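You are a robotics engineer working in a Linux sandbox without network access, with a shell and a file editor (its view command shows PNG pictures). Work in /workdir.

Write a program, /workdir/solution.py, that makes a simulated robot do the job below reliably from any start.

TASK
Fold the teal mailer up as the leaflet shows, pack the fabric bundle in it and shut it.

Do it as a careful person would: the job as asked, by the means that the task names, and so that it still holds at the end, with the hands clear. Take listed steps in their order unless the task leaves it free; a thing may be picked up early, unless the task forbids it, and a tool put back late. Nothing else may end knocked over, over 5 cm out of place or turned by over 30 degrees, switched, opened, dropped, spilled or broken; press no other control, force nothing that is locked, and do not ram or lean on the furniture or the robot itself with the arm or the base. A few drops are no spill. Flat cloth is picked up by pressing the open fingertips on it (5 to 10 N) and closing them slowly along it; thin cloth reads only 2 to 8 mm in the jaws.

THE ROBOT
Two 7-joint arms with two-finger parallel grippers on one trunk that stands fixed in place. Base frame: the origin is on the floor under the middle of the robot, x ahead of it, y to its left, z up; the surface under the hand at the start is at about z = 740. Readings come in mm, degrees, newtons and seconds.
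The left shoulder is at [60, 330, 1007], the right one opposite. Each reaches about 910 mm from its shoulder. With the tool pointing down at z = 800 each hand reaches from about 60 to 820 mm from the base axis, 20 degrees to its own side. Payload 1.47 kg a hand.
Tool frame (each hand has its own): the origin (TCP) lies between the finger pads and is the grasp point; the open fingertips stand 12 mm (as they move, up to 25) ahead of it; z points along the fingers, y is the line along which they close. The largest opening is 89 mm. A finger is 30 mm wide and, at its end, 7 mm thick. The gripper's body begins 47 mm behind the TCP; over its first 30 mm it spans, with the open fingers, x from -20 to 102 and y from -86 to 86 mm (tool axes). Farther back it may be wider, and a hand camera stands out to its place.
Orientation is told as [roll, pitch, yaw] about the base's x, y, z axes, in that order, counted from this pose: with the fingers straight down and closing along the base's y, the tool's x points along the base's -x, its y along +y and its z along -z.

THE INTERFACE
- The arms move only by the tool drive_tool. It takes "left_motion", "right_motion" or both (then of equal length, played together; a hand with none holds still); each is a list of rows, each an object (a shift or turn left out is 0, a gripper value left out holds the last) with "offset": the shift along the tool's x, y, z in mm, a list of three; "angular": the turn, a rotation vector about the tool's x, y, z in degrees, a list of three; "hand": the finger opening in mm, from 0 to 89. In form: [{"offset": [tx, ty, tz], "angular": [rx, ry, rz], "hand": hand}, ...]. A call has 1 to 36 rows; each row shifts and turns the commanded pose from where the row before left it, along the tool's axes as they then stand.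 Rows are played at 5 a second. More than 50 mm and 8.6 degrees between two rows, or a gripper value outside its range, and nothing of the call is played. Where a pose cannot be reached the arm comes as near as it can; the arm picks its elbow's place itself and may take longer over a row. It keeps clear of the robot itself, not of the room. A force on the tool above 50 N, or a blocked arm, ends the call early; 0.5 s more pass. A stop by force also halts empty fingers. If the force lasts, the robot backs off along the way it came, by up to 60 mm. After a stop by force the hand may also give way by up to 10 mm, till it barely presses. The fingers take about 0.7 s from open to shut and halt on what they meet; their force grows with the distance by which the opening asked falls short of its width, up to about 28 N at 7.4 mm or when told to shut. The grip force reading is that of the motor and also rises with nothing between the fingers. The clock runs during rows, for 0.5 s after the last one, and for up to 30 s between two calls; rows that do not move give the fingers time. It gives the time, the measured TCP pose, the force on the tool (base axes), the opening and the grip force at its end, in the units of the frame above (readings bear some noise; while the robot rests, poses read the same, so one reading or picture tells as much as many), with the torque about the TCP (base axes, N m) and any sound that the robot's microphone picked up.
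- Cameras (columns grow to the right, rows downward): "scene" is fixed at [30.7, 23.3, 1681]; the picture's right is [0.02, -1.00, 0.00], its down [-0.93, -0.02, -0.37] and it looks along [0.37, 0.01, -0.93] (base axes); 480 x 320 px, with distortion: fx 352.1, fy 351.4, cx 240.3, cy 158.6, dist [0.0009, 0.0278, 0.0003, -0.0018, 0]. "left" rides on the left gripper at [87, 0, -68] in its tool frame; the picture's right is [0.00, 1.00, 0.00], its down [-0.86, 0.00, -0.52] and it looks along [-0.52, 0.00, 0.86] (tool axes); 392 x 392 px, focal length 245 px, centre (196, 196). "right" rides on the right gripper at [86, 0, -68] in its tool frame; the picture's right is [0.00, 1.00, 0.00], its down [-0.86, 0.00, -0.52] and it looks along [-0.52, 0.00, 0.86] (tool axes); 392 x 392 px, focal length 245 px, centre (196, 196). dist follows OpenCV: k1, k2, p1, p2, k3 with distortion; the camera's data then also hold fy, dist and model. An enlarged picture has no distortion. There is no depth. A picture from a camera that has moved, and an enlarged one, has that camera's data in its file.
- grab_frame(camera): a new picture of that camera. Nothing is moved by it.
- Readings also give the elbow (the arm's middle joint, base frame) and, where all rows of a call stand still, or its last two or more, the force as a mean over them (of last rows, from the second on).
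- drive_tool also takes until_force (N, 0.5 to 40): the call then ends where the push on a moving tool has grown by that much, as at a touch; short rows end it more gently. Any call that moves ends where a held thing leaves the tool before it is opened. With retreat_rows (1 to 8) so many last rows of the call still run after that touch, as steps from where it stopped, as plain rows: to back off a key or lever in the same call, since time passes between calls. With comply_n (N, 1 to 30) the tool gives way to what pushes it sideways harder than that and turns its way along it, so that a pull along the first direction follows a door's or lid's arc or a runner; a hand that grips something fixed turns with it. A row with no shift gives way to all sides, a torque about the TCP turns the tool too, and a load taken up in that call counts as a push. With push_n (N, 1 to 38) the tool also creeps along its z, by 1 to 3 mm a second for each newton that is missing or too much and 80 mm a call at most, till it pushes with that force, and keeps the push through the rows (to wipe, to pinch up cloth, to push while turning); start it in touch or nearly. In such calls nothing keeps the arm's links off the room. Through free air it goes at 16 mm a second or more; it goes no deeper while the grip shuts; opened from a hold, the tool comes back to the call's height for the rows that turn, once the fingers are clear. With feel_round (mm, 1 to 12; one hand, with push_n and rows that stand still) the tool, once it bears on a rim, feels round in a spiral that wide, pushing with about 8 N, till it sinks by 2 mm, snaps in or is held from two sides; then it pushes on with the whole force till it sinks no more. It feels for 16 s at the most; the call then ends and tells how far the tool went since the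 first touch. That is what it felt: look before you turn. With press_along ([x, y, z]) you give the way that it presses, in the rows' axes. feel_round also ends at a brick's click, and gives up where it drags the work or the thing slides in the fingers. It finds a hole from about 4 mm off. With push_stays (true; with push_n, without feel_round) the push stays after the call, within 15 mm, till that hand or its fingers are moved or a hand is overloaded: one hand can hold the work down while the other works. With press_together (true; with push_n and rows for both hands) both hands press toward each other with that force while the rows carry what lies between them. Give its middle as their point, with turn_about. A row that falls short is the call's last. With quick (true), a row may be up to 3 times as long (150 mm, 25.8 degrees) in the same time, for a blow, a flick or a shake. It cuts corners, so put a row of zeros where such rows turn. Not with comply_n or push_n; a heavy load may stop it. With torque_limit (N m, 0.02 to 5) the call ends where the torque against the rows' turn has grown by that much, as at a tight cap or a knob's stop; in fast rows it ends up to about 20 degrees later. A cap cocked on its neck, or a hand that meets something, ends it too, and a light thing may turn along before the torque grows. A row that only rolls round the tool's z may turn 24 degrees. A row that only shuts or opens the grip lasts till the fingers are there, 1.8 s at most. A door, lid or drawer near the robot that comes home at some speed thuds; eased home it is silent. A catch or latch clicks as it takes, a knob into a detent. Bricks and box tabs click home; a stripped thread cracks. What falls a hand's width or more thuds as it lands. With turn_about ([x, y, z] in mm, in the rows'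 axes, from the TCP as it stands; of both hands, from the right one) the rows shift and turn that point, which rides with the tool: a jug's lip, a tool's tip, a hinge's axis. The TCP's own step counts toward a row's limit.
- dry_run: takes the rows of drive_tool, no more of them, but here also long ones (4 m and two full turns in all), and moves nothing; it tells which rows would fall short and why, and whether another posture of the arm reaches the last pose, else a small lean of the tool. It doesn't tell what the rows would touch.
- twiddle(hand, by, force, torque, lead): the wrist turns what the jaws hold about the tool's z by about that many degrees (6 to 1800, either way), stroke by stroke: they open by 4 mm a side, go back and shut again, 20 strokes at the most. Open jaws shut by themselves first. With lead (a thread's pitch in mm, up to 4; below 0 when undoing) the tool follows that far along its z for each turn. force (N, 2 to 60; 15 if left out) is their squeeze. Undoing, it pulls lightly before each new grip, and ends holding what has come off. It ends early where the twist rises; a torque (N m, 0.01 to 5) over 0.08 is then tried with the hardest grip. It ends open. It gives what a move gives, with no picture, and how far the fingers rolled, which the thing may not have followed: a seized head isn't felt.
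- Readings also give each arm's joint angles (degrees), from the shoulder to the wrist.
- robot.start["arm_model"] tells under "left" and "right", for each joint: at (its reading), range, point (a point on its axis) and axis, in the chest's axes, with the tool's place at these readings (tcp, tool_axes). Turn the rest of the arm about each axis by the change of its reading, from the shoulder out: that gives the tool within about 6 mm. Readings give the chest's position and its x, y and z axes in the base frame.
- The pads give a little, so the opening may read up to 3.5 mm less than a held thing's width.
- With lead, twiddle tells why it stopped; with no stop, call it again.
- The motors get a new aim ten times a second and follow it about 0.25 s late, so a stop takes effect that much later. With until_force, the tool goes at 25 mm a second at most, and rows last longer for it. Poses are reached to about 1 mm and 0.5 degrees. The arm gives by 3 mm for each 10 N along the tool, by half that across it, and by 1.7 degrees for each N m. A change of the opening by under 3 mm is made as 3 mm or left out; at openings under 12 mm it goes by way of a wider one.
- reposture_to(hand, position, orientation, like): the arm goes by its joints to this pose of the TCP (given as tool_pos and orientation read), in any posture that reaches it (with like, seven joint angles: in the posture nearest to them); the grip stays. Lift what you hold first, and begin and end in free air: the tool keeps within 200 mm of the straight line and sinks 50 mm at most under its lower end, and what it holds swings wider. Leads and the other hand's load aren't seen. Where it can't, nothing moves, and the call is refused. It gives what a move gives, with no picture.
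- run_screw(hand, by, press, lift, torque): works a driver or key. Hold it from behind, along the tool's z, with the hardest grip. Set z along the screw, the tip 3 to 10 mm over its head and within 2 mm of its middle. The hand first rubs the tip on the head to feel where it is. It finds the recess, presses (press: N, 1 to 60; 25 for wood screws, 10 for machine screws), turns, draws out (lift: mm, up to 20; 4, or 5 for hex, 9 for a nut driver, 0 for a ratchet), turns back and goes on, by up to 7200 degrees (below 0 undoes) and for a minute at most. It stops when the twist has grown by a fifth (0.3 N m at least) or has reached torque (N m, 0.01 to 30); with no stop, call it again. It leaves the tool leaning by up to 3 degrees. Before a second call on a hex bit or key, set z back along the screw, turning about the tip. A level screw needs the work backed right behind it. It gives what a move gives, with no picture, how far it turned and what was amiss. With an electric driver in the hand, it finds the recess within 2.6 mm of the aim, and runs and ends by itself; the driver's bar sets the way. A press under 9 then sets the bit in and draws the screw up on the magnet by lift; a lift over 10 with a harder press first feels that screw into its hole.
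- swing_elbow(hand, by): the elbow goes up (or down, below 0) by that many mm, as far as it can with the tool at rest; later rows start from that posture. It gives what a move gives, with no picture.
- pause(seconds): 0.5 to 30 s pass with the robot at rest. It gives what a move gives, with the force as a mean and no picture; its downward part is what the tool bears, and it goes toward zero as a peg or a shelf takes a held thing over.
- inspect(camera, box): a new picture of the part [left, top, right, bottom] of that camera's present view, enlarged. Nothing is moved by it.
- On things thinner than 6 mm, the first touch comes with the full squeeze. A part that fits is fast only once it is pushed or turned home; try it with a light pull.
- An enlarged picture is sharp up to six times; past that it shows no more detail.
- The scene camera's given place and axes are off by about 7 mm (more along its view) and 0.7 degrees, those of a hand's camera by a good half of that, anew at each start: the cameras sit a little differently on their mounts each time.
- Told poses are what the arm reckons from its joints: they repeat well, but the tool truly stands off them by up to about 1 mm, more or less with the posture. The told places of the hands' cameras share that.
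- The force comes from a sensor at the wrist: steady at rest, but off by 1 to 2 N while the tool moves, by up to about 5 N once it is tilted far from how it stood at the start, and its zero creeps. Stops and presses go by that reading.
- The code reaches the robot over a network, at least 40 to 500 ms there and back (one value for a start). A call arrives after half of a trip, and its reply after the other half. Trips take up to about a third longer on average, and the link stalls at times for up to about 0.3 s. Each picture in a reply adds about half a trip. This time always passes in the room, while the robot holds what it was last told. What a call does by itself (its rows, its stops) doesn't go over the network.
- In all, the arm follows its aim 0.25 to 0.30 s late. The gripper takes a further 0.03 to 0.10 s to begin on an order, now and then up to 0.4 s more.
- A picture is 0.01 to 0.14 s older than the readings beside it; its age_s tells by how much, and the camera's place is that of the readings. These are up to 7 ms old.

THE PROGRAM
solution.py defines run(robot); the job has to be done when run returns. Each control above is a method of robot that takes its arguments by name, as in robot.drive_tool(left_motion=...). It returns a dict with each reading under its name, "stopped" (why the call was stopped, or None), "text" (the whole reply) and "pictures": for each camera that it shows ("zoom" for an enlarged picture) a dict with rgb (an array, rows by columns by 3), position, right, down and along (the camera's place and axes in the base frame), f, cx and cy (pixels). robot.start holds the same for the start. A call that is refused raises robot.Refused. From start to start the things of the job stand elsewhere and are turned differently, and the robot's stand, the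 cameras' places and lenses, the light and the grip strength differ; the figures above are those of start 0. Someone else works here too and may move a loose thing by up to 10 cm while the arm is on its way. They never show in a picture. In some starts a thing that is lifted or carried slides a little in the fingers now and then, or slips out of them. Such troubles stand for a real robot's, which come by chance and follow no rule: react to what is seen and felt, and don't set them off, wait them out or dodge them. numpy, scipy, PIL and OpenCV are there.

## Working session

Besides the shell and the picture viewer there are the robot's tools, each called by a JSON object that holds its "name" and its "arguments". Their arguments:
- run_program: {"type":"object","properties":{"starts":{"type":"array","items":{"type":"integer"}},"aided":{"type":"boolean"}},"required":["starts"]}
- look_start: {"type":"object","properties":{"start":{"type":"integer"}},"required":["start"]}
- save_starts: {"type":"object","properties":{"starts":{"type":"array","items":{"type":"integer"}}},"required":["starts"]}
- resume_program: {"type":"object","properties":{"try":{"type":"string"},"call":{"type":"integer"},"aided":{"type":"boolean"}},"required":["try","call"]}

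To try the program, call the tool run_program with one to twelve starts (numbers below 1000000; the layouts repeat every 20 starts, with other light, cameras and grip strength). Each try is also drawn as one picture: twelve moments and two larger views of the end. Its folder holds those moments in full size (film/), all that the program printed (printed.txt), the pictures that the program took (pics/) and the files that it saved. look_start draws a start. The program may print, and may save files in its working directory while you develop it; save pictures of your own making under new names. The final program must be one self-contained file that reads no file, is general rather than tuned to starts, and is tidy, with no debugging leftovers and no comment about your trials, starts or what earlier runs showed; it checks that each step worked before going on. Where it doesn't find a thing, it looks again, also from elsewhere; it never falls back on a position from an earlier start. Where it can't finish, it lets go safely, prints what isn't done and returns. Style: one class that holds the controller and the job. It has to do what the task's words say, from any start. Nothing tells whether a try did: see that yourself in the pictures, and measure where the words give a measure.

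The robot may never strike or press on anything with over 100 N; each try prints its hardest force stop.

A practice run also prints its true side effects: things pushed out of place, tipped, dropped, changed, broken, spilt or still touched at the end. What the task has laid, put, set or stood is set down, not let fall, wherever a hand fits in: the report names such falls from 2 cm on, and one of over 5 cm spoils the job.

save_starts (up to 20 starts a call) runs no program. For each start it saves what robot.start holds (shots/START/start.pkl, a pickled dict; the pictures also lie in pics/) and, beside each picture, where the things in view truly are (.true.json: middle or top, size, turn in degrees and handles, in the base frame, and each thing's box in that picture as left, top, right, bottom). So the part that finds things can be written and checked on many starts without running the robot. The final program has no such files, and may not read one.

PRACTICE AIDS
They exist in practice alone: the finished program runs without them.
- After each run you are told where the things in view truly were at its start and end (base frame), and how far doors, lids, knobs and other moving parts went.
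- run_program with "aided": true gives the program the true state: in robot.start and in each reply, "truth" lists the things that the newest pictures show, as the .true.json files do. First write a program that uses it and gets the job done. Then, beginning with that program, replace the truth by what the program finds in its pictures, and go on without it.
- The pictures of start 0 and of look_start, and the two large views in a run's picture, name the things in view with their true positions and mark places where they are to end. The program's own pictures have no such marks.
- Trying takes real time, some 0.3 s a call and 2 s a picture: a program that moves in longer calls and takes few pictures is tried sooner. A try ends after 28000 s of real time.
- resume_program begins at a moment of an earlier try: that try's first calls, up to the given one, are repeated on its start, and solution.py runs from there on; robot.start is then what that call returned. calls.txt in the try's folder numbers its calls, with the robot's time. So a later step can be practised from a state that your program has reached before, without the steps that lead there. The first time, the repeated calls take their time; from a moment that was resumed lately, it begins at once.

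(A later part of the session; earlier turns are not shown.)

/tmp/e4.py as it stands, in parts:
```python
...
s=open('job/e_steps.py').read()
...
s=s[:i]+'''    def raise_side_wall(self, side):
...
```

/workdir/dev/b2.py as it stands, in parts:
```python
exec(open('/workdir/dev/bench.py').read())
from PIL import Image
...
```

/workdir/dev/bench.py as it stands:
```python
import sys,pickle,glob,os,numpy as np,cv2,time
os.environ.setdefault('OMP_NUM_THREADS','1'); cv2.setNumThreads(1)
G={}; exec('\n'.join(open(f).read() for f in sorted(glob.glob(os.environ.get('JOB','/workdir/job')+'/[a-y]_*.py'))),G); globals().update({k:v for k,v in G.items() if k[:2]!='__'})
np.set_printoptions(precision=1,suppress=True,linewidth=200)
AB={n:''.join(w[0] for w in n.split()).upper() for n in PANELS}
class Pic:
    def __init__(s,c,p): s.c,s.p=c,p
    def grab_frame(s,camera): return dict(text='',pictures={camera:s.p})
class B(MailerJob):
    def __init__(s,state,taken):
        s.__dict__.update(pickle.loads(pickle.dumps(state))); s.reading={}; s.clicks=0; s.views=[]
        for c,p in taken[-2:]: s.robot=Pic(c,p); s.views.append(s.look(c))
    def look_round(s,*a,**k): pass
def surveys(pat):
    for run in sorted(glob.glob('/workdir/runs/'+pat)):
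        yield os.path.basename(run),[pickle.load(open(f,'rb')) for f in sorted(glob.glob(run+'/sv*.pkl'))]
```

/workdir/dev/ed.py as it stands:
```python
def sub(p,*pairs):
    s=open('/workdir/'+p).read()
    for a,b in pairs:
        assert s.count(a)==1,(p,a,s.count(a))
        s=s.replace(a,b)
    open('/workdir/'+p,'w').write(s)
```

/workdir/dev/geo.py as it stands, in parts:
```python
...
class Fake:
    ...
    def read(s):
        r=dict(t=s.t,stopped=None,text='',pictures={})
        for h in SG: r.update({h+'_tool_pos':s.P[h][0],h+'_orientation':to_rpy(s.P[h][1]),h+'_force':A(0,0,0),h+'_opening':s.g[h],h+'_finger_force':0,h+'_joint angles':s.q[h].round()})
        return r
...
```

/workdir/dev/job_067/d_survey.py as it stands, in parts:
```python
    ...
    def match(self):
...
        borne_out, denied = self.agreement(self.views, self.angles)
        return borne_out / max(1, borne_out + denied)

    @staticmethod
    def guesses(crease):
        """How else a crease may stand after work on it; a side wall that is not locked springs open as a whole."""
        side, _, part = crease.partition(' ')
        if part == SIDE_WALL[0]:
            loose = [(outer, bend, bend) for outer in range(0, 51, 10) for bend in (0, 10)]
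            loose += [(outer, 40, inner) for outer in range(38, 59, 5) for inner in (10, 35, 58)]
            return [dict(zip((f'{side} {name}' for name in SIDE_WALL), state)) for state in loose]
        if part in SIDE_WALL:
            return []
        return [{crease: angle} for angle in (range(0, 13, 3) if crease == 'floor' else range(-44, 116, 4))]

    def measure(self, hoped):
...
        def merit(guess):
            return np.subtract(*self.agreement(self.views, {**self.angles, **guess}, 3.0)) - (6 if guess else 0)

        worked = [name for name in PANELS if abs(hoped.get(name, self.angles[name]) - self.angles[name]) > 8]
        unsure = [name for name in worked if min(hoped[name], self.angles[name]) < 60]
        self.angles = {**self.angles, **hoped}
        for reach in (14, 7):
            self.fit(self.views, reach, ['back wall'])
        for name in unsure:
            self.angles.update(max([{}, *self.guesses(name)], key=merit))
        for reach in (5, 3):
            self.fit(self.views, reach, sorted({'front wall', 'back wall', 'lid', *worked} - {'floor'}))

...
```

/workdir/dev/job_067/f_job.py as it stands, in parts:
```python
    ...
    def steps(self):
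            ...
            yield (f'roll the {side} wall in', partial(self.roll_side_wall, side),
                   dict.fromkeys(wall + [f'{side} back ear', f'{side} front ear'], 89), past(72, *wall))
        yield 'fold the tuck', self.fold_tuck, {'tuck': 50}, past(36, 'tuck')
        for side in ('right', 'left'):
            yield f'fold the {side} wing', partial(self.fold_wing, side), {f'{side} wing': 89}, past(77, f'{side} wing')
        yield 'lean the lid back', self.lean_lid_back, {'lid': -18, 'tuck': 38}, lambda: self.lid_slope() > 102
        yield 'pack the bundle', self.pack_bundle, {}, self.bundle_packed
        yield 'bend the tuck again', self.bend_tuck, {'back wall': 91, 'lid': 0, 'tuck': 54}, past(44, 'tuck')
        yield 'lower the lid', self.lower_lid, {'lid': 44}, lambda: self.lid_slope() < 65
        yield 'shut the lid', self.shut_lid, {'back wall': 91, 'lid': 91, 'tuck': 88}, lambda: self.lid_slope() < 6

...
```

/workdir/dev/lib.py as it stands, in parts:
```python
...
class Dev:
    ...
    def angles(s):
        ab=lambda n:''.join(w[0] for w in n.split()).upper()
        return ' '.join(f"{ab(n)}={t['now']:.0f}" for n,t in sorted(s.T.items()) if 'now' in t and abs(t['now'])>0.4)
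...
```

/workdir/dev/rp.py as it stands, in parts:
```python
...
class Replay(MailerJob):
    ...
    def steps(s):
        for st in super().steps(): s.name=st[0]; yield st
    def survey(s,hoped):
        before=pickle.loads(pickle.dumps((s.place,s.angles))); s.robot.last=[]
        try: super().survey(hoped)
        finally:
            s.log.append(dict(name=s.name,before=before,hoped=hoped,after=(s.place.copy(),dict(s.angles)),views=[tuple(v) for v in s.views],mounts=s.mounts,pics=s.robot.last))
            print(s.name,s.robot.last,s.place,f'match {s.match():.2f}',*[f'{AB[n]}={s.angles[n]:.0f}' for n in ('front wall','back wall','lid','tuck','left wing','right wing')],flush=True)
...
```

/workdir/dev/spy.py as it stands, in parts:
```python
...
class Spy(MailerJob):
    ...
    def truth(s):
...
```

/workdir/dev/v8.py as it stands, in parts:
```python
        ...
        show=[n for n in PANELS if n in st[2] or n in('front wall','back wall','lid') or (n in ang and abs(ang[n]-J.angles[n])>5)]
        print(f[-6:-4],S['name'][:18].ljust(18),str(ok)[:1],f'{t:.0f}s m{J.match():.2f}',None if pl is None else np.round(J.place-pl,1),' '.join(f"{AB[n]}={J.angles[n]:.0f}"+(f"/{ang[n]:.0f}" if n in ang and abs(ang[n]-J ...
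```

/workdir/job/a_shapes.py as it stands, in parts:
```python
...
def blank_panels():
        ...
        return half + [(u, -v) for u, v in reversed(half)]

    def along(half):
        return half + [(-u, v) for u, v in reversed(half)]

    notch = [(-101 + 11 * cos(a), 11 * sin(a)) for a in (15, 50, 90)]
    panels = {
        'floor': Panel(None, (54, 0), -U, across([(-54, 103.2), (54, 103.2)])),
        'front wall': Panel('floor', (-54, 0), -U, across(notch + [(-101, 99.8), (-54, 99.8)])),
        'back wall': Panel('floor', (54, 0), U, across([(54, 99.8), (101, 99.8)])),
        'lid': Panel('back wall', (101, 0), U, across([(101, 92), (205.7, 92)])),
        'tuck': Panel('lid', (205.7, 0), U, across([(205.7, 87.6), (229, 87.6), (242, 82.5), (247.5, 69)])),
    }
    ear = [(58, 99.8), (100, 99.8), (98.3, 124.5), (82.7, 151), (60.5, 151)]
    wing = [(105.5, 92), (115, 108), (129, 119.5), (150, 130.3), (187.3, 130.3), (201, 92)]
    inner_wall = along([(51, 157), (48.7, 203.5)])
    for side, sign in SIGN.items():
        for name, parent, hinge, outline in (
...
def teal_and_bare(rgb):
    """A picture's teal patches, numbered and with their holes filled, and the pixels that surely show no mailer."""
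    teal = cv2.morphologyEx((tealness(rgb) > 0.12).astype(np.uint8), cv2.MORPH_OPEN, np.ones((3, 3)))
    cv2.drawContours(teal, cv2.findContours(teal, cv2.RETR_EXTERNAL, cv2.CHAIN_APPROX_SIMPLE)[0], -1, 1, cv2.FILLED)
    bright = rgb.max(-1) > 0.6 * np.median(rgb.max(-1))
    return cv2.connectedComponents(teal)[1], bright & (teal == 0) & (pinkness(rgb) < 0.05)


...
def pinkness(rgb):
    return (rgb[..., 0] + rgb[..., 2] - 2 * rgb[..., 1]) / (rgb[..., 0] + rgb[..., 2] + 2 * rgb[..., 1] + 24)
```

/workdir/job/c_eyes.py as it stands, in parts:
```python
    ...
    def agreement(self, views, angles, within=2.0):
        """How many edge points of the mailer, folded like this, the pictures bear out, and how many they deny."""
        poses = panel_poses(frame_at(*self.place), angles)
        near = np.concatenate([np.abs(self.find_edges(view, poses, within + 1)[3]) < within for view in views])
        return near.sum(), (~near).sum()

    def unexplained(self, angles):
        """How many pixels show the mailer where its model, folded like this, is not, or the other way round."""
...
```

View /tmp/b2.png

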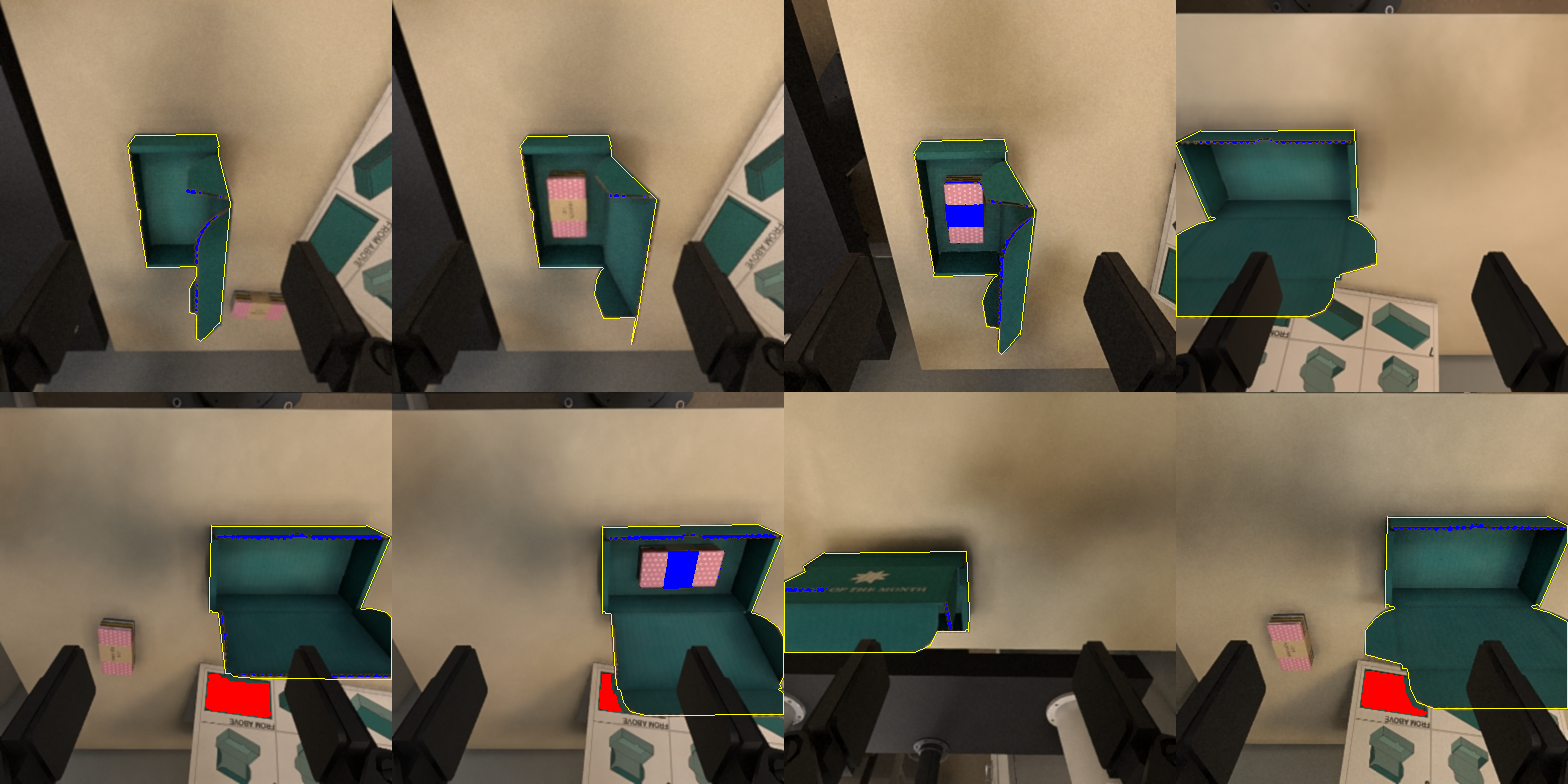

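```bash
cd /workdir; python3 - <<'E'
exec(open('/workdir/dev/ed.py').read())
sub('job/a_shapes.py',
("""    return cv2.connectedComponents(teal)[1], bright & (teal == 0) & (pinkness(rgb) < 0.05)
""","""    bare = (bright & (teal == 0) & (pinkness(rgb) < 0.05)).astype(np.uint8)
    return cv2.connectedComponents(teal)[1], cv2.morphologyEx(bare, cv2.MORPH_OPEN, np.ones((7, 7))) > 0
"""))
sub('job/d_survey.py',
("""        return [{crease: angle} for angle in (range(0, 13, 3) if crease == 'floor' else range(-44, 116, 4))]
""","""        angles = {'floor': range(0, 13, 3), 'lid': range(-28, 93, 4), 'tuck': range(-8, 69, 4)}
        return [{crease: angle} for angle in angles.get(crease, range(-44, 116, 4))]
"""),
("""            return np.subtract(*self.agreement(self.views, {**self.angles, **guess}, 3.0)) - (6 if guess else 0)
""","""            angles = {**self.angles, **guess}
            borne_out, denied = self.agreement(self.views, angles, 3.0)
            return borne_out - denied - self.unexplained(angles) / 40 - (6 if guess else 0)
"""),
("""        self.angles = {**self.angles, **hoped}
""","""        if 'tuck' in hoped:
            worked, unsure = ['tuck'], ['lid', 'tuck'] * 2
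        self.angles = {**self.angles, **hoped}
"""))
sub('job/f_job.py',("{'lid': 44}","{'lid': 42, 'tuck': 53}"))
E
cat > dev/b3.py <<'E'
"b3.py PATTERN PART/N [names]: re-measures recorded surveys; 'neg' = pictures of the survey before"
exec(open('/workdir/dev/bench.py').read())
k,n=map(int,sys.argv[2].split('/')); WANT=tuple(sys.argv[3:]) or ('',)
def one(state,taken,name,truth,tag):
    J=B(state,taken); J.table_edge=J.table_edge; st=[s for s in J.steps() if s[0]==name][0]
    try: J.survey(st[2]); ok=bool(st[3]()) if st[2] else None
    except RuntimeError: ok='lost'
    est=J.angles; J2=B(state,taken); J2.angles={**est,**truth[1]}; J2.place=truth[0] if truth[0] is not None else J.place
    want=bool([s for s in J2.steps() if s[0]==name][0][3]()) if st[2] else None
    err={AB[c]:round(est[c]-a) for c,a in truth[1].items() if abs(est[c]-a)>6 and (c in st[2] or c in('lid','tuck','back wall','front wall'))}
    print('BAD' if ok!=want else 'ok ',tag,name[:20].replace(' ','_'),ok,f'{J.match():.2f}',J.unexplained(est),np.round(np.abs(J.place-J2.place).max(),1),f"L{est['lid']-truth[1].get('lid',np.nan):+.0f} T{est['tuck']-truth[1].get('tuck',np.nan):+.0f}",err or '',flush=True)
for i,(run,SS) in enumerate(surveys(sys.argv[1])):
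    if i%n!=k: continue
    for prev,S in zip(SS,SS[1:]):
        if not S['name'].startswith(WANT) or S['name'].startswith(('clear','pack')): continue
        r=run[:3]+'_'+run[9:]
        one(S['before'],S['taken'],S['name'],S['truth'],'pos '+r)
        if S['creases'] and prev['name']!=S['name']: one(prev['after'],prev['taken'],S['name'],prev['truth'],'neg '+r)
E
python3 dev/rp.py 067_start106 | tail -7 > /tmp/rp106.txt 2>&1 &
timeout 560 python3 dev/b3.py '06[56]_*' 0/2 'fold the tuck' lean bend lower shut > /tmp/b3a.txt 2>&1; cat /tmp/rp106.txt; wc -l /tmp/b3a.txt; cat /tmp/b3a.txt | awk '$1=="BAD" || NF>10 || $1!="ok"' | head -30; head -10 /tmp/b3a.txt
```

```text
lean the lid back ['315', '316'] [365.2   3.3   0.7] match 0.85 FW=89 BW=87 L=-12 T=33 LW=84 RW=83
pack the bundle ['337', '338'] [368.7   4.    0.3] match 0.86 FW=89 BW=86 L=-12 T=33 LW=84 RW=83
bend the tuck again ['347', '348'] [368.6   3.8   0.4] match 0.87 FW=90 BW=88 L=-15 T=36 LW=84 RW=83
bend the tuck again ['354', '355'] [377.8   2.9   0.4] match 0.95 FW=90 BW=91 L=8 T=54 LW=84 RW=83
lower the lid ['376', '377'] [451.    2.4   0.9] match 0.85 FW=91 BW=93 L=48 T=21 LW=84 RW=83
shut the lid ['380', '381'] [449.5   1.8   0.7] match 0.97 FW=91 BW=92 L=56 T=-7 LW=84 RW=83
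shut the lid [] [449.5   1.8   0.7] match 0.97 FW=91 BW=92 L=56 T=-7 LW=84 RW=83
70 /tmp/b3a.txt
BAD neg 066_69 fold_the_tuck True 0.79 968 1.2 L-26 T+39 {'L': -26, 'T': 39}
ok  pos 065_45 fold_the_tuck True 0.95 0 0.6 L-1 T-3 
ok  neg 065_45 fold_the_tuck False 0.92 0 0.4 L-3 T+1 
ok  pos 065_45 lean_the_lid_back True 0.86 0 0.9 L-0 T-2 
ok  neg 065_45 lean_the_lid_back False 0.93 0 0.8 L-1 T-2 
ok  pos 065_45 bend_the_tuck_again True 0.95 791 0.3 L+0 T-3 
ok  neg 065_45 bend_the_tuck_again False 0.86 0 0.3 L-0 T-1 
ok  pos 065_45 lower_the_lid True 0.96 0 0.4 L-0 T-1 
ok  neg 065_45 lower_the_lid False 0.95 791 0.3 L+0 T-3 
ok  pos 065_45 shut_the_lid True 0.98 0 0.3 L-1 T-0 
ok  neg 065_45 shut_the_lid False 0.96 0 0.4 L-0 T-1 tape differs: left []
```

```bash
cd /workdir; python3 - <<'E'
exec(open('/workdir/dev/ed.py').read())
sub('job/d_survey.py',
("""    @staticmethod
    def guesses(crease):
""","""    def guesses(self, crease):
"""),
("""        angles = {'floor': range(0, 13, 3), 'lid': range(-28, 93, 4), 'tuck': range(-8, 69, 4)}
        return [{crease: angle} for angle in angles.get(crease, range(-44, 116, 4))]
""","""        if crease == 'tuck':
            pairs = [{'lid': lid, 'tuck': tuck} for lid in range(-28, 93, 4) for tuck in range(-8, 69, 4)]
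            return sorted(pairs, key=lambda pair: self.unexplained({**self.angles, **pair}))[:50]
        return [{crease: angle} for angle in (range(0, 13, 3) if crease == 'floor' else range(-44, 116, 4))]
"""),
("""            worked, unsure = ['tuck'], ['lid', 'tuck'] * 2
""","""            worked = unsure = ['tuck']  # Work on the lid or on its tuck may move both.
"""))
E
cat > dev/bb.sh <<'E'
#!/bin/bash
# bb.sh TAG PATTERN names... : two halves in the background
t=$1; p=$2; shift 2
for k in 0 1; do python3 /workdir/dev/b3.py "$p" $k/2 "$@" > /tmp/b3_$t$k.txt 2>&1 & done; wait
cat /tmp/b3_$t?.txt > /tmp/b3_$t.all; echo $(wc -l < /tmp/b3_$t.all) cases; grep -v '^ok' /tmp/b3_$t.all | cut -c1-140 | head -20; echo '-- off by >6'; grep '^ok' /tmp/b3_$t.all | grep '{' | cut -c4-130 | head -${TOP:-15}
E
chmod +x dev/bb.sh; time dev/bb.sh a '06[456]_*' 'fold the tuck' lean bend lower shut
```

```text
Still running in the background as job /tmp/bash_jobs.1000/a7ece7d07b67 (pid 11094).
```

```bash
cd /workdir; ls /tmp/bash_jobs.1000/a7ece7d07b67; cat /tmp/bash_jobs.1000/a7ece7d07b67/rc 2>/dev/null; tail -20 /tmp/bash_jobs.1000/a7ece7d07b67/stdout; cat dev/bb.sh; wc -l /tmp/b3_a0.txt /tmp/b3_a1.txt; grep -c BAD /tmp/b3_a0.txt /tmp/b3_a1.txt
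```

```text
pid
stderr
stdout
waiter
#!/bin/bash
# bb.sh TAG PATTERN names... : two halves in the background
t=$1; p=$2; shift 2
for k in 0 1; do python3 /workdir/dev/b3.py "$p" $k/2 "$@" > /tmp/b3_$t$k.txt 2>&1 & done; wait
cat /tmp/b3_$t?.txt > /tmp/b3_$t.all; echo $(wc -l < /tmp/b3_$t.all) cases; grep -v '^ok' /tmp/b3_$t.all | cut -c1-140 | head -20; echo '-- off by >6'; grep '^ok' /tmp/b3_$t.all | grep '{' | cut -c4-130 | head -${TOP:-15}
   99 /tmp/b3_a0.txt
   98 /tmp/b3_a1.txt
  197 total
/tmp/b3_a0.txt:0
/tmp/b3_a1.txt:0
```

```bash
cd /workdir; wc -l job/*; cat job/c_eyes.py
```

```text
  278 job/a_shapes.py
  217 job/b_motion.py
  109 job/c_eyes.py
  131 job/d_survey.py
  510 job/e_steps.py
   67 job/f_job.py
    2 job/z_run.py
 1314 total
    # Seeing

    def look(self, camera):
        picture = self.note(self.robot.grab_frame(camera=camera))['pictures'][camera]
        eye = shift(*picture['position'])
        eye[:3, :3] = np.array([picture[axis] for axis in ('right', 'down', 'along')]).T
        rgb = cv2.GaussianBlur(picture['rgb'].astype(np.float32), (0, 0), 0.5)
        return View(camera, eye, picture['f'], np.array([picture['cx'], picture['cy']]), rgb, *teal_and_bare(rgb))

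    def eye(self, view, mounts=None):
        """A camera's pose, corrected for how it truly sits on its mount and for what its arm misjudges."""
        mount = (mounts or self.mounts)[view.camera]
        return shift(*mount[6:]) @ view.eye @ shift(*mount[:3]) @ turn(mount[3:6], 1.0)

    def look_round(self, yaw=None, height=260):
        """Lifts both hands to either side of the mailer and takes a picture with each."""
        self.work_with('left', frame_at(np.clip(self.place[0], 300, 450), np.clip(self.place[1], -60, 60)))
        steps = []
        for hand in SIGN:
            own = yaw if yaw is not None else (0, 0, 180, 270, 270)[round(self.own_yaw(hand, self.aim[hand]) / 90)]
            steps.append(Step(shift(20 - 80 * cos(own), 125, height) @ tool(own), WIDE))
        self.fly(steps[0], mirrored(steps[1]))
        self.move([REST], [REST])
        self.views = [self.look(hand) for hand in SIGN]

    def search(self, views, xs, ys, yaws):
        """The place among these at which most of the mailer falls on teal."""
        cells = np.stack(np.meshgrid(np.arange(-96, 250, 22), np.arange(-198, 200, 22), HALF_CARD), -1).reshape(-1, 3)
        cells = cells[panel_at(cells) >= 0]
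        poses = panel_poses(np.eye(4), self.angles)[panel_at(cells)]
        points = np.einsum('nij,nj->ni', poses[:, :3, :3], cells) + poses[:, :3, 3]
        spots = np.array([(x, y, 0) for x in xs for y in ys])
        best = []
        for yaw in yaws:
            placed = spots[:, None] + carried(frame_at(0, 0, yaw), points)
            score = sum((tealness(colours_at(view, self.eye(view), placed)) > 0.15).mean(1) for view in views)
            best.append((score.max() / len(views), *spots[score.argmax(), :2], yaw))
        return max(best)[0], np.array(max(best)[1:], float)

    def find_edges(self, view, poses, reach):
        """Looks for the mailer's edges within reach of where they should be.

        Gives each edge point's panel and place on the blank, the plane through the camera on which it was seen,
        and how far off that is; the last is infinite where nothing was seen.
        """
        eye = self.eye(view)
        panel, flat, point, along, aside = visible_edges(poses, eye[:3, 3])
        offsets = np.arange(-reach - 2, reach + 2.1, 0.5)
        colours = colours_at(view, eye, point[:, None] + offsets[:, None] * aside[:, None])
        teal = tealness(colours)
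        on_finger = ((colours.max(-1) < 0.4 * np.median(view.rgb.max(-1))) & (teal < 0.1)).mean(1) > 0.55
        in_view = ~np.isnan(teal).any(1) & ~on_finger
        green = np.nan_to_num(colours[..., 1] - colours[..., 0])
        step = green[:, :-4] - green[:, 4:]
        clear = (teal[:, :-8] > 0.12) & (teal[:, 8:] < 0.7 * teal[:, :-8])
        merit = np.where(clear, step[:, 2:-2], 0) * (1 - 0.6 * (offsets[4:-4] / reach) ** 2)
        rows, peak = np.arange(len(point)), merit.argmax(1)
        window = peak[:, None] + np.arange(5)
        weights = np.maximum(step[rows[:, None], window] - 0.5 * step[rows, peak + 2][:, None], 1e-6)
        off = (weights * offsets[2:-2][window]).sum(1) / weights.sum(1)
        planes = unit(np.cross(along, point + off[:, None] * aside - eye[:3, 3]))
        planes *= np.sign(dot(planes, aside))[:, None]
        off[merit[rows, peak] < 4] = np.inf
        return panel[in_view], flat[in_view], (planes @ eye[:3, :3])[in_view], off[in_view]

    def agreement(self, views, angles, within=2.0):
        """How many edge points of the mailer, folded like this, the pictures bear out, and how many they deny."""
        poses = panel_poses(frame_at(*self.place), angles)
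        near = np.concatenate([np.abs(self.find_edges(view, poses, within + 1)[3]) < within for view in views])
        return near.sum(), (~near).sum()

    def unexplained(self, angles):
        """How many pixels show the mailer where its model, folded like this, is not, or the other way round."""
        count, poses = 0, panel_poses(frame_at(*self.place), angles)
        for view in self.views:
            covered = silhouette(view, self.eye(view), poses)
            overlaps = np.bincount(view.teal[covered > 0], minlength=view.teal.max() + 1)
            mailer = (view.teal > 0) & (overlaps > 200)[view.teal]
            count += (mailer & (cv2.dilate(covered, np.ones((9, 9))) == 0)).sum()
            count += (view.bare & (cv2.erode(covered, np.ones((7, 7))) > 0)).sum()
        return count

    def fit(self, views, reach, creases=(), cameras=()):
        """Refines the mailer's place, the angles of these creases and the mounts of these cameras."""
        poses = panel_poses(frame_at(*self.place), self.angles)
        found = [self.find_edges(view, poses, reach) for view in views]
        found = [[part[np.isfinite(edges[3])] for part in edges[:3]] for edges in found]
        start = np.concatenate([self.place, [self.angles[name] for name in creases],
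                                *[self.mounts[camera] for camera in cameras]])
        usual = np.concatenate([start[:3 + len(creases)], np.zeros(len(MOUNT_SPREAD) * len(cameras))])
        spread = np.array([30, 30, 10] + [3] * len(creases) + MOUNT_SPREAD * len(cameras))
        scale = max(0.7, reach / 3) if reach > 3 else 0.7

        def unpack(values):
            mounts = values[3 + len(creases):].reshape(-1, len(MOUNT_SPREAD))
            return (values[:3], {**self.angles, **dict(zip(creases, values[3:]))},
                    {**self.mounts, **dict(zip(cameras, mounts))})

        def misfit(values):
            place, angles, mounts = unpack(values)
            placed = panel_poses(frame_at(*place), angles)
            parts = [(values - usual) / spread]
            for view, (panel, flat, planes) in zip(views, found):
                seen = (np.linalg.inv(self.eye(view, mounts)) @ placed)[panel]
                off = dot(planes, np.einsum('nij,nj->ni', seen[:, :3, :3], flat) + seen[:, :3, 3]) / scale
                parts.append(np.sign(off) * np.sqrt(np.log1p(off ** 2)))
            return np.concatenate(parts)

        self.place, self.angles, self.mounts = unpack(least_squares(misfit, start, x_scale=spread, max_nfev=15).x)
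```

```bash
cd /workdir; cat job/a_shapes.py job/d_survey.py
```

```text
"""Folds the teal mailer up, packs the fabric bundle in it and shuts it.

Lengths are in mm, angles in degrees, forces in N; poses are 4 x 4 matrices. The mailer's frame has its origin on
the table under the middle of the floor panel, with u toward the lid, v to the left and z up. Every fold is written
for a working left hand and a helping right hand; the other side of the mailer uses the mirror image.
"""
import re
from collections import namedtuple
from functools import partial

import cv2
import numpy as np
from scipy.optimize import least_squares
from scipy.spatial.transform import Rotation

TABLE = 740.0
HALF_CARD = 1.5
WIDE = 89
BUNDLE_LENGTH, BUNDLE_WIDTH, BUNDLE_HEIGHT = 104, 52, 29
MOUNT_SPREAD = [1.5, 1.5, 4, 0.15, 0.15, 0.15, 0.5, 0.5]
SIGN = {'left': 1, 'right': -1}
SHOULDER = np.array([60, 330, 1007])
U, V, Z = np.eye(3)
MIRROR = np.diag([1.0, -1.0, 1.0, 1.0])
SIDE_WALL = 'outer wall', 'wall top', 'inner wall'
POINTING_DOWN = np.diag([-1.0, 1.0, -1.0, 1.0])

Step = namedtuple('Step', 'pose grip rows', defaults=(None, None, 1))
Flap = namedtuple('Flap', 'hinge out inward length')
Panel = namedtuple('Panel', 'parent hinge out outline')
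Edges = namedtuple('Edges', 'panel point along out cut')
View = namedtuple('View', 'camera eye focal centre rgb teal bare')
REST = Step()
LID = Flap(np.array([54, 0, 48.5]), U, Z, 104.7)


def cos(degrees):
    return np.cos(np.radians(degrees))


def sin(degrees):
    return np.sin(np.radians(degrees))


def wrapped(degrees, least=-180):
    return (degrees - least) % 360 + least


def unit(vectors):
    return vectors / np.linalg.norm(vectors, axis=-1, keepdims=True)


def dot(a, b):
    return (a * b).sum(-1)


def shift(u=0.0, v=0.0, z=0.0):
    pose = np.eye(4)
    pose[:3, 3] = u, v, z
    return pose


def turn(axis, degrees, about=(0, 0, 0)):
    pose = np.eye(4)
    pose[:3, :3] = cv2.Rodrigues(np.radians(degrees) * np.asarray(axis, float))[0]
    pose[:3, 3] = about - pose[:3, :3] @ about
    return pose


def carried(pose, points):
    return np.asarray(points, float) @ pose[:3, :3].T + pose[:3, 3]


def frame_at(x, y, yaw=0.0):
    return shift(x, y, TABLE) @ turn(Z, yaw)


def tool(yaw, lean=0.0, toward=0.0):
    """The tool pointing down, turned by yaw, its top leaning toward a compass direction of the frame."""
    return turn((-sin(toward), cos(toward), 0), lean) @ turn(Z, yaw) @ POINTING_DOWN


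def tip_reach(grip):
    """How far the fingertips stand ahead of the TCP; the fingers swing on parallel links."""
    return np.sqrt(55.0 ** 2 - (grip / 2 - 9) ** 2) - 29.9


def tip_at(point, attitude, grip, x=0.0, y=0.0, rows=1):
    """The step that brings the place (x, y) of the fingertips' plane to a point."""
    return Step(shift(*point) @ attitude @ shift(-x, -y, -tip_reach(grip)), grip, rows)


def moved(step, u=0.0, v=0.0, z=0.0, rows=1):
    return Step(shift(u, v, z) @ step.pose, step.grip, rows)


def mirrored(step):
    return step._replace(pose=MIRROR @ step.pose @ MIRROR)


def finger_points(grip, fingers=(-1, 1), height=45):
    """Points on the pads and the slanted backs of the fingers, in the tool's frame."""
    x, side, back, up = np.meshgrid((-15, -7, 0, 7, 15), fingers, (0, 1), np.arange(0, height, 1.5))
    return np.stack([x, side * (grip / 2 + back * (6 + 0.42 * up)), tip_reach(grip) - up], -1).reshape(-1, 3)


def flap_axes(flap, angle):
    """The way along a flap that is folded by angle, and the normal of its outer face."""
    return cos(angle) * flap.out + sin(angle) * flap.inward, sin(angle) * flap.out - cos(angle) * flap.inward


def flap_point(flap, angle, radius, off=HALF_CARD):
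    along, outer = flap_axes(flap, angle)
    return flap.hinge + radius * along + off * outer


def tuck_on(slope):
    """The tuck of a lid that stands open by slope."""
    along, outer = flap_axes(LID, 180 - slope)
    return Flap(LID.hinge + LID.length * along, along, -outer, 42)


def laid_on(flap, angle, radius, attitude, grip, x=0.0, y=0.0, fingers=(-1, 1), height=45):
    """The step that lays the fingers against a flap's outer face, with the tips at radius from its hinge."""
    along, outer = flap_axes(flap, angle)
    points = carried(attitude, finger_points(grip, fingers, height) - (x, y, tip_reach(grip)))
    deepest = (points[points @ along + radius <= flap.length] @ outer).min()
    return tip_at(flap_point(flap, angle, radius, HALF_CARD - deepest), attitude, grip, x, y)


def blank_panels():
    """The mailer's panels as they lie flat, parents before their children."""
    def across(half):
        return half + [(u, -v) for u, v in reversed(half)]

    def along(half):
        return half + [(-u, v) for u, v in reversed(half)]

    notch = [(-101 + 11 * cos(a), 11 * sin(a)) for a in (15, 50, 90)]
    panels = {
        'floor': Panel(None, (54, 0), -U, across([(-54, 103.2), (54, 103.2)])),
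        'front wall': Panel('floor', (-54, 0), -U, across(notch + [(-101, 99.8), (-54, 99.8)])),
        'back wall': Panel('floor', (54, 0), U, across([(54, 99.8), (101, 99.8)])),
        'lid': Panel('back wall', (101, 0), U, across([(101, 92), (205.7, 92)])),
        'tuck': Panel('lid', (205.7, 0), U, across([(205.7, 87.6), (229, 87.6), (242, 82.5), (247.5, 69)])),
    }
    ear = [(58, 99.8), (100, 99.8), (98.3, 124.5), (82.7, 151), (60.5, 151)]
    wing = [(105.5, 92), (115, 108), (129, 119.5), (150, 130.3), (187.3, 130.3), (201, 92)]
    inner_wall = along([(51, 157), (48.7, 203.5)])
    for side, sign in SIGN.items():
        for name, parent, hinge, outline in (
                ('front ear', 'front wall', 99.8, [(-u, v) for u, v in ear]),
                ('back ear', 'back wall', 99.8, ear),
                ('wing', 'lid', 92, wing),
                ('outer wall', 'floor', 103.2, along([(55.2, 103.2), (55.2, 150.2)])),
                ('wall top', f'{side} outer wall', 150.2, along([(51.3, 150.2), (51.3, 157)])),
                ('inner wall', f'{side} wall top', 157, inner_wall)):
            panels[f'{side} {name}'] = Panel(parent, (0, sign * hinge), sign * V, [(u, sign * v) for u, v in outline])
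    return panels


PANELS = blank_panels()
MAP_SIZE = 520


def panel_map():
    """Which panel lies at each square millimetre of the flat blank; -1 stands for none."""
    labels = np.full((MAP_SIZE, MAP_SIZE), -1, np.int32)
    for index, panel in enumerate(PANELS.values()):
        cv2.fillPoly(labels, [np.round(np.array(panel.outline) + MAP_SIZE // 2).astype(np.int32)], index)
    return labels


PANEL_MAP = panel_map()


def panel_at(points):
    cells = np.clip(np.round(points[..., :2]) + MAP_SIZE // 2, 0, MAP_SIZE - 1).astype(int)
    return PANEL_MAP[cells[..., 1], cells[..., 0]]


def blank_edges(spacing=4.0):
    """Points along the cut edges and the creases of all panels."""
    rows = []
    for index, panel in enumerate(PANELS.values()):
        corners = np.array([(u, v, HALF_CARD) for u, v in panel.outline])
        sense = np.sign(cv2.contourArea(corners[:, :2].astype(np.float32), oriented=True))
        for start, end in zip(corners, np.roll(corners, -1, 0)):
            count = int(np.linalg.norm(end - start) / spacing)
            along = unit(end - start)
            out = sense * np.cross(along, Z)
            for point in np.linspace(start, end, 2 * count + 1)[1::2]:
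                rows.append((index, point, along, out, panel_at(point + 1.2 * out) < 0))
    return Edges(*map(np.array, zip(*rows)))


EDGES = blank_edges()


def panel_poses(frame, angles):
    """Where each panel of the flat blank goes when the creases are folded by these angles."""
    poses = {}
    for name, panel in PANELS.items():
        axis = (panel.out[1], -panel.out[0], 0)
        poses[name] = poses.get(panel.parent, frame) @ turn(axis, angles[name], (*panel.hinge, HALF_CARD))
    return np.array(list(poses.values()))


def first_hit(poses, eye, points):
    """How far toward each point, as a share of the way, the ray from the eye first meets a panel."""
    nearest = np.full(len(points), np.inf)
    for index, back in enumerate(np.linalg.inv(poses)):
        start = carried(back, eye)
        rays = carried(back, points) - start
        share = (HALF_CARD - start[2]) / (rays[:, 2] + 1e-9)
        meets = (share > 0) & (panel_at(start + share[:, None] * rays) == index)
        nearest[meets] = np.minimum(nearest, share)[meets]
    return nearest


def visible_edges(poses, eye):
    """The edges at which the teal face ends as seen from the eye: panel, point on the blank, way along, way out."""
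    turns, places = poses[EDGES.panel, :3, :3], poses[EDGES.panel, :3, 3]
    point, along, out = (np.einsum('nij,nj->ni', turns, part) for part in (EDGES.point, EDGES.along, EDGES.out))
    point, normal = point + places, turns[:, :, 2]
    distance = np.linalg.norm(eye - point, axis=1)
    to_eye = unit(eye - point)
    aside = unit(np.cross(along, to_eye))
    aside *= np.where(dot(aside, out) < 0, -1, 1)[:, None]
    near_face = normal * np.sign(dot(normal, to_eye))[:, None]
    in_shadow = point[:, 2:] < TABLE + 2 * HALF_CARD
    point += HALF_CARD * np.where(EDGES.cut[:, None], near_face, aside * np.where(in_shadow, 0.4, 1))
    hidden = first_hit(poses, eye, point) < 1 - 0.3 / distance
    hidden |= first_hit(poses, eye, point - 3 * aside) < 1 - 9 / distance
    outline = np.isinf(first_hit(poses, eye, point + 3 * aside)) & np.isinf(first_hit(poses, eye, point + 6 * aside))
    shows_flutes = EDGES.cut & (dot(out, to_eye) > 0.5)
    broad = (np.abs(dot(normal, to_eye)) > 0.12) | ~EDGES.cut
    keep = ~hidden & broad & (outline | shows_flutes)
    flat = np.einsum('nji,nj->ni', turns, point - places)
    return EDGES.panel[keep], flat[keep], point[keep], along[keep], aside[keep]


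def colours_at(view, eye, points):
    """The colours that a picture shows at these points; NaN outside it."""
    seen = carried(np.linalg.inv(eye), points)
    pixels = (seen[..., :2] / np.maximum(seen[..., 2:], 1.0) * view.focal + view.centre - 0.5).astype(np.float32)
    grid = pixels.reshape(-1, pixels.shape[-2], 2)
    colours = cv2.remap(view.rgb, grid, None, cv2.INTER_LINEAR, borderValue=(np.nan,) * 3)
    return colours.reshape(*points.shape)


def tealness(rgb):
    return (rgb[..., 1] - rgb[..., 0]) / (rgb[..., 1] + rgb[..., 0] + 12)


def teal_and_bare(rgb):
    """A picture's teal patches, numbered and with their holes filled, and the pixels that surely show no mailer."""
    teal = cv2.morphologyEx((tealness(rgb) > 0.12).astype(np.uint8), cv2.MORPH_OPEN, np.ones((3, 3)))
    cv2.drawContours(teal, cv2.findContours(teal, cv2.RETR_EXTERNAL, cv2.CHAIN_APPROX_SIMPLE)[0], -1, 1, cv2.FILLED)
    bright = rgb.max(-1) > 0.6 * np.median(rgb.max(-1))
    bare = (bright & (teal == 0) & (pinkness(rgb) < 0.05)).astype(np.uint8)
    return cv2.connectedComponents(teal)[1], cv2.morphologyEx(bare, cv2.MORPH_OPEN, np.ones((7, 7))) > 0


def silhouette(view, eye, poses):
    """The pixels that the panels cover."""
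    covered = np.zeros(view.teal.shape, np.uint8)
    for pose, panel in zip(np.linalg.inv(eye) @ poses, PANELS.values()):
        seen = carried(pose, [(u, v, HALF_CARD) for u, v in panel.outline])
        pixels = seen[:, :2] / np.maximum(seen[:, 2:], 10) * view.focal + view.centre
        cv2.fillPoly(covered, [pixels.astype(np.int32)], 1)
    return covered


def pinkness(rgb):
    return (rgb[..., 0] + rgb[..., 2] - 2 * rgb[..., 1]) / (rgb[..., 0] + rgb[..., 2] + 2 * rgb[..., 1] + 24)


    def find_blank(self):
        """Finds the flat blank and, seeing it from opposite sides, learns how the hands' cameras sit."""
        for hand in SIGN:
            self.reposture(hand, (400, SIGN[hand] * 230, TABLE + 260), 0)
        for spread in (0, -120, 120):
            if spread:
                self.work_with('left', frame_at(400, spread))
                spot = Step(shift(0, 200, 300) @ tool(15), WIDE)
                self.fly(spot, mirrored(spot))
            views = [self.look(camera) for camera in self.mounts]
            cover, self.place = self.search(views, range(200, 651, 20), range(-300, 451, 20), range(-180, 180, 10))
            if cover > 0.3:
                break
        else:
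            raise RuntimeError('the mailer is not to be seen')
        views = [view for view in views if view.camera in SIGN]
        for yaw in (0, 180):
            self.look_round(yaw)
            views += self.views
        self.search_near(views[2:], 45, 12)
        self.calibrate(views)
        self.table_edge = self.find_table_edge()

    def calibrate(self, views):
        self.fit(views, 16)
        for reach in (16, 12, 8, 5, 3, 3):
            self.fit(views, reach, cameras=tuple(SIGN))

    def search_near(self, views, distance, degrees):
        x, y, yaw = self.place
        offsets = np.linspace(-distance, distance, 19)
        self.place = self.search(views, x + offsets, y + offsets, yaw + np.arange(-degrees, degrees + 1, 3))[1]

    def find_table_edge(self):
        """The x at which the table ends toward the robot: the first sharp darkening on the way from the mailer."""
        xs = np.arange(110.0, 380.0)
        points = np.stack(np.meshgrid(xs, np.arange(-320, 321, 5), TABLE), -1)[:, :, 0]
        colours = np.vstack([colours_at(view, self.eye(view), points) for view in self.views])
        light = np.where(tealness(colours) < 0.03, np.log(colours.sum(-1) + 30), np.nan)
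        drops = np.ma.masked_invalid(light[:, 8:] - light[:, :-8])
        drop = np.where(drops.count(0) > 20, np.ma.median(drops, 0).filled(0), 0)
        last = np.flatnonzero(drop > 0.35 * drop.max())[-1]
        near = slice(max(0, last - 9), last + 1)
        return np.average(xs[4:-4][near], weights=np.maximum(drop[near], 1e-3) ** 2)

    def survey(self, hoped=None):
        """Looks at the mailer afresh and measures its place and its angles, given those that a step should leave."""
        before = self.place, self.angles
        for height in (260, 310):
            self.look_round(height=height)
            for moved_by in (0, 135):
                self.place, self.angles = before
                if moved_by:
                    self.search_near(self.views, moved_by, 36)
                    self.search_near(self.views, 18, 6)
                self.measure(hoped or {})
                if self.match() > 0.6:
                    return
        raise RuntimeError('the mailer does not look as it should')

    def match(self):
        """The share of the model's edges that the latest pictures bear out."""
        borne_out, denied = self.agreement(self.views, self.angles)
        return borne_out / max(1, borne_out + denied)

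    def guesses(self, crease):
        """How else a crease may stand after work on it; a side wall that is not locked springs open as a whole."""
        side, _, part = crease.partition(' ')
        if part == SIDE_WALL[0]:
            loose = [(outer, bend, bend) for outer in range(0, 51, 10) for bend in (0, 10)]
            loose += [(outer, 40, inner) for outer in range(38, 59, 5) for inner in (10, 35, 58)]
            return [dict(zip((f'{side} {name}' for name in SIDE_WALL), state)) for state in loose]
        if part in SIDE_WALL:
            return []
        if crease == 'tuck':
            pairs = [{'lid': lid, 'tuck': tuck} for lid in range(-28, 93, 4) for tuck in range(-8, 69, 4)]
            return sorted(pairs, key=lambda pair: self.unexplained({**self.angles, **pair}))[:50]
        return [{crease: angle} for angle in (range(0, 13, 3) if crease == 'floor' else range(-44, 116, 4))]

    def measure(self, hoped):
        """Fits the model to the latest pictures; a crease that was worked on may or may not stand as hoped."""
        def merit(guess):
            angles = {**self.angles, **guess}
            borne_out, denied = self.agreement(self.views, angles, 3.0)
            return borne_out - denied - self.unexplained(angles) / 40 - (6 if guess else 0)

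        worked = [name for name in PANELS if abs(hoped.get(name, self.angles[name]) - self.angles[name]) > 8]
        unsure = [name for name in worked if min(hoped[name], self.angles[name]) < 60]
        if 'tuck' in hoped:
            worked = unsure = ['tuck']  # Work on the lid or on its tuck may move both.
        self.angles = {**self.angles, **hoped}
        for reach in (14, 7):
            self.fit(self.views, reach, ['back wall'])
        for name in unsure:
            self.angles.update(max([{}, *self.guesses(name)], key=merit))
        for reach in (5, 3):
            self.fit(self.views, reach, sorted({'front wall', 'back wall', 'lid', *worked} - {'floor'}))

    def spot_bundle(self, view, base=0.0):
        """The middle and the yaw of the bundle's long side from its pink top, or None; base is its underside's z."""
        eye = self.eye(view)
        pink = cv2.morphologyEx((pinkness(view.rgb) > 0.07).astype(np.uint8), cv2.MORPH_OPEN, np.ones((3, 3)))
        _, patches, stats, _ = cv2.connectedComponentsWithStats(pink)
        areas = stats[:, cv2.CC_STAT_AREA] * (np.arange(len(stats)) > 0)
        rows, columns = np.nonzero(areas[patches] > 0.1 * areas.max())
        if len(rows) < 30:
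            return None
        rays = np.c_[(np.c_[columns, rows] + 0.5 - view.centre) / view.focal, np.ones(len(rows))] @ eye[:3, :3].T
        points = (eye[:3, 3] + rays * (TABLE + base + BUNDLE_HEIGHT - eye[2, 3]) / rays[:, 2:])[:, :2]
        points = points[np.linalg.norm(points - np.median(points, 0), axis=1) < BUNDLE_LENGTH + 10]
        if len(points) < 30:
            return None
        middle, sides, yaw = cv2.minAreaRect(points.astype(np.float32))
        if abs(max(sides) - BUNDLE_LENGTH) > 22 or abs(min(sides) - BUNDLE_WIDTH) > 22:
            return None
        return np.array([*middle, yaw if sides[0] > sides[1] else yaw + 90])

    def find_bundle(self):
        """Finds the bundle in the latest pictures, or else by looking from several places."""
        for view in self.views[::-1] + [self.look('scene')]:
            found = self.spot_bundle(view)
            if found is not None:
                return found
        for x, y in ((420, -230), (340, -280), (520, -200), (420, -60), (420, 230), (520, 200)):
            self.work_with('left' if y > 0 else 'right', frame_at(0, 0))
            self.fly(Step(shift(x, abs(y), 260) @ tool(20), WIDE), Step(shift(400, -280, 260) @ tool(-20), WIDE))
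            found = self.spot_bundle(self.look(self.hand))
            if found is not None:
                return found
        raise RuntimeError('the bundle is not to be seen')
```

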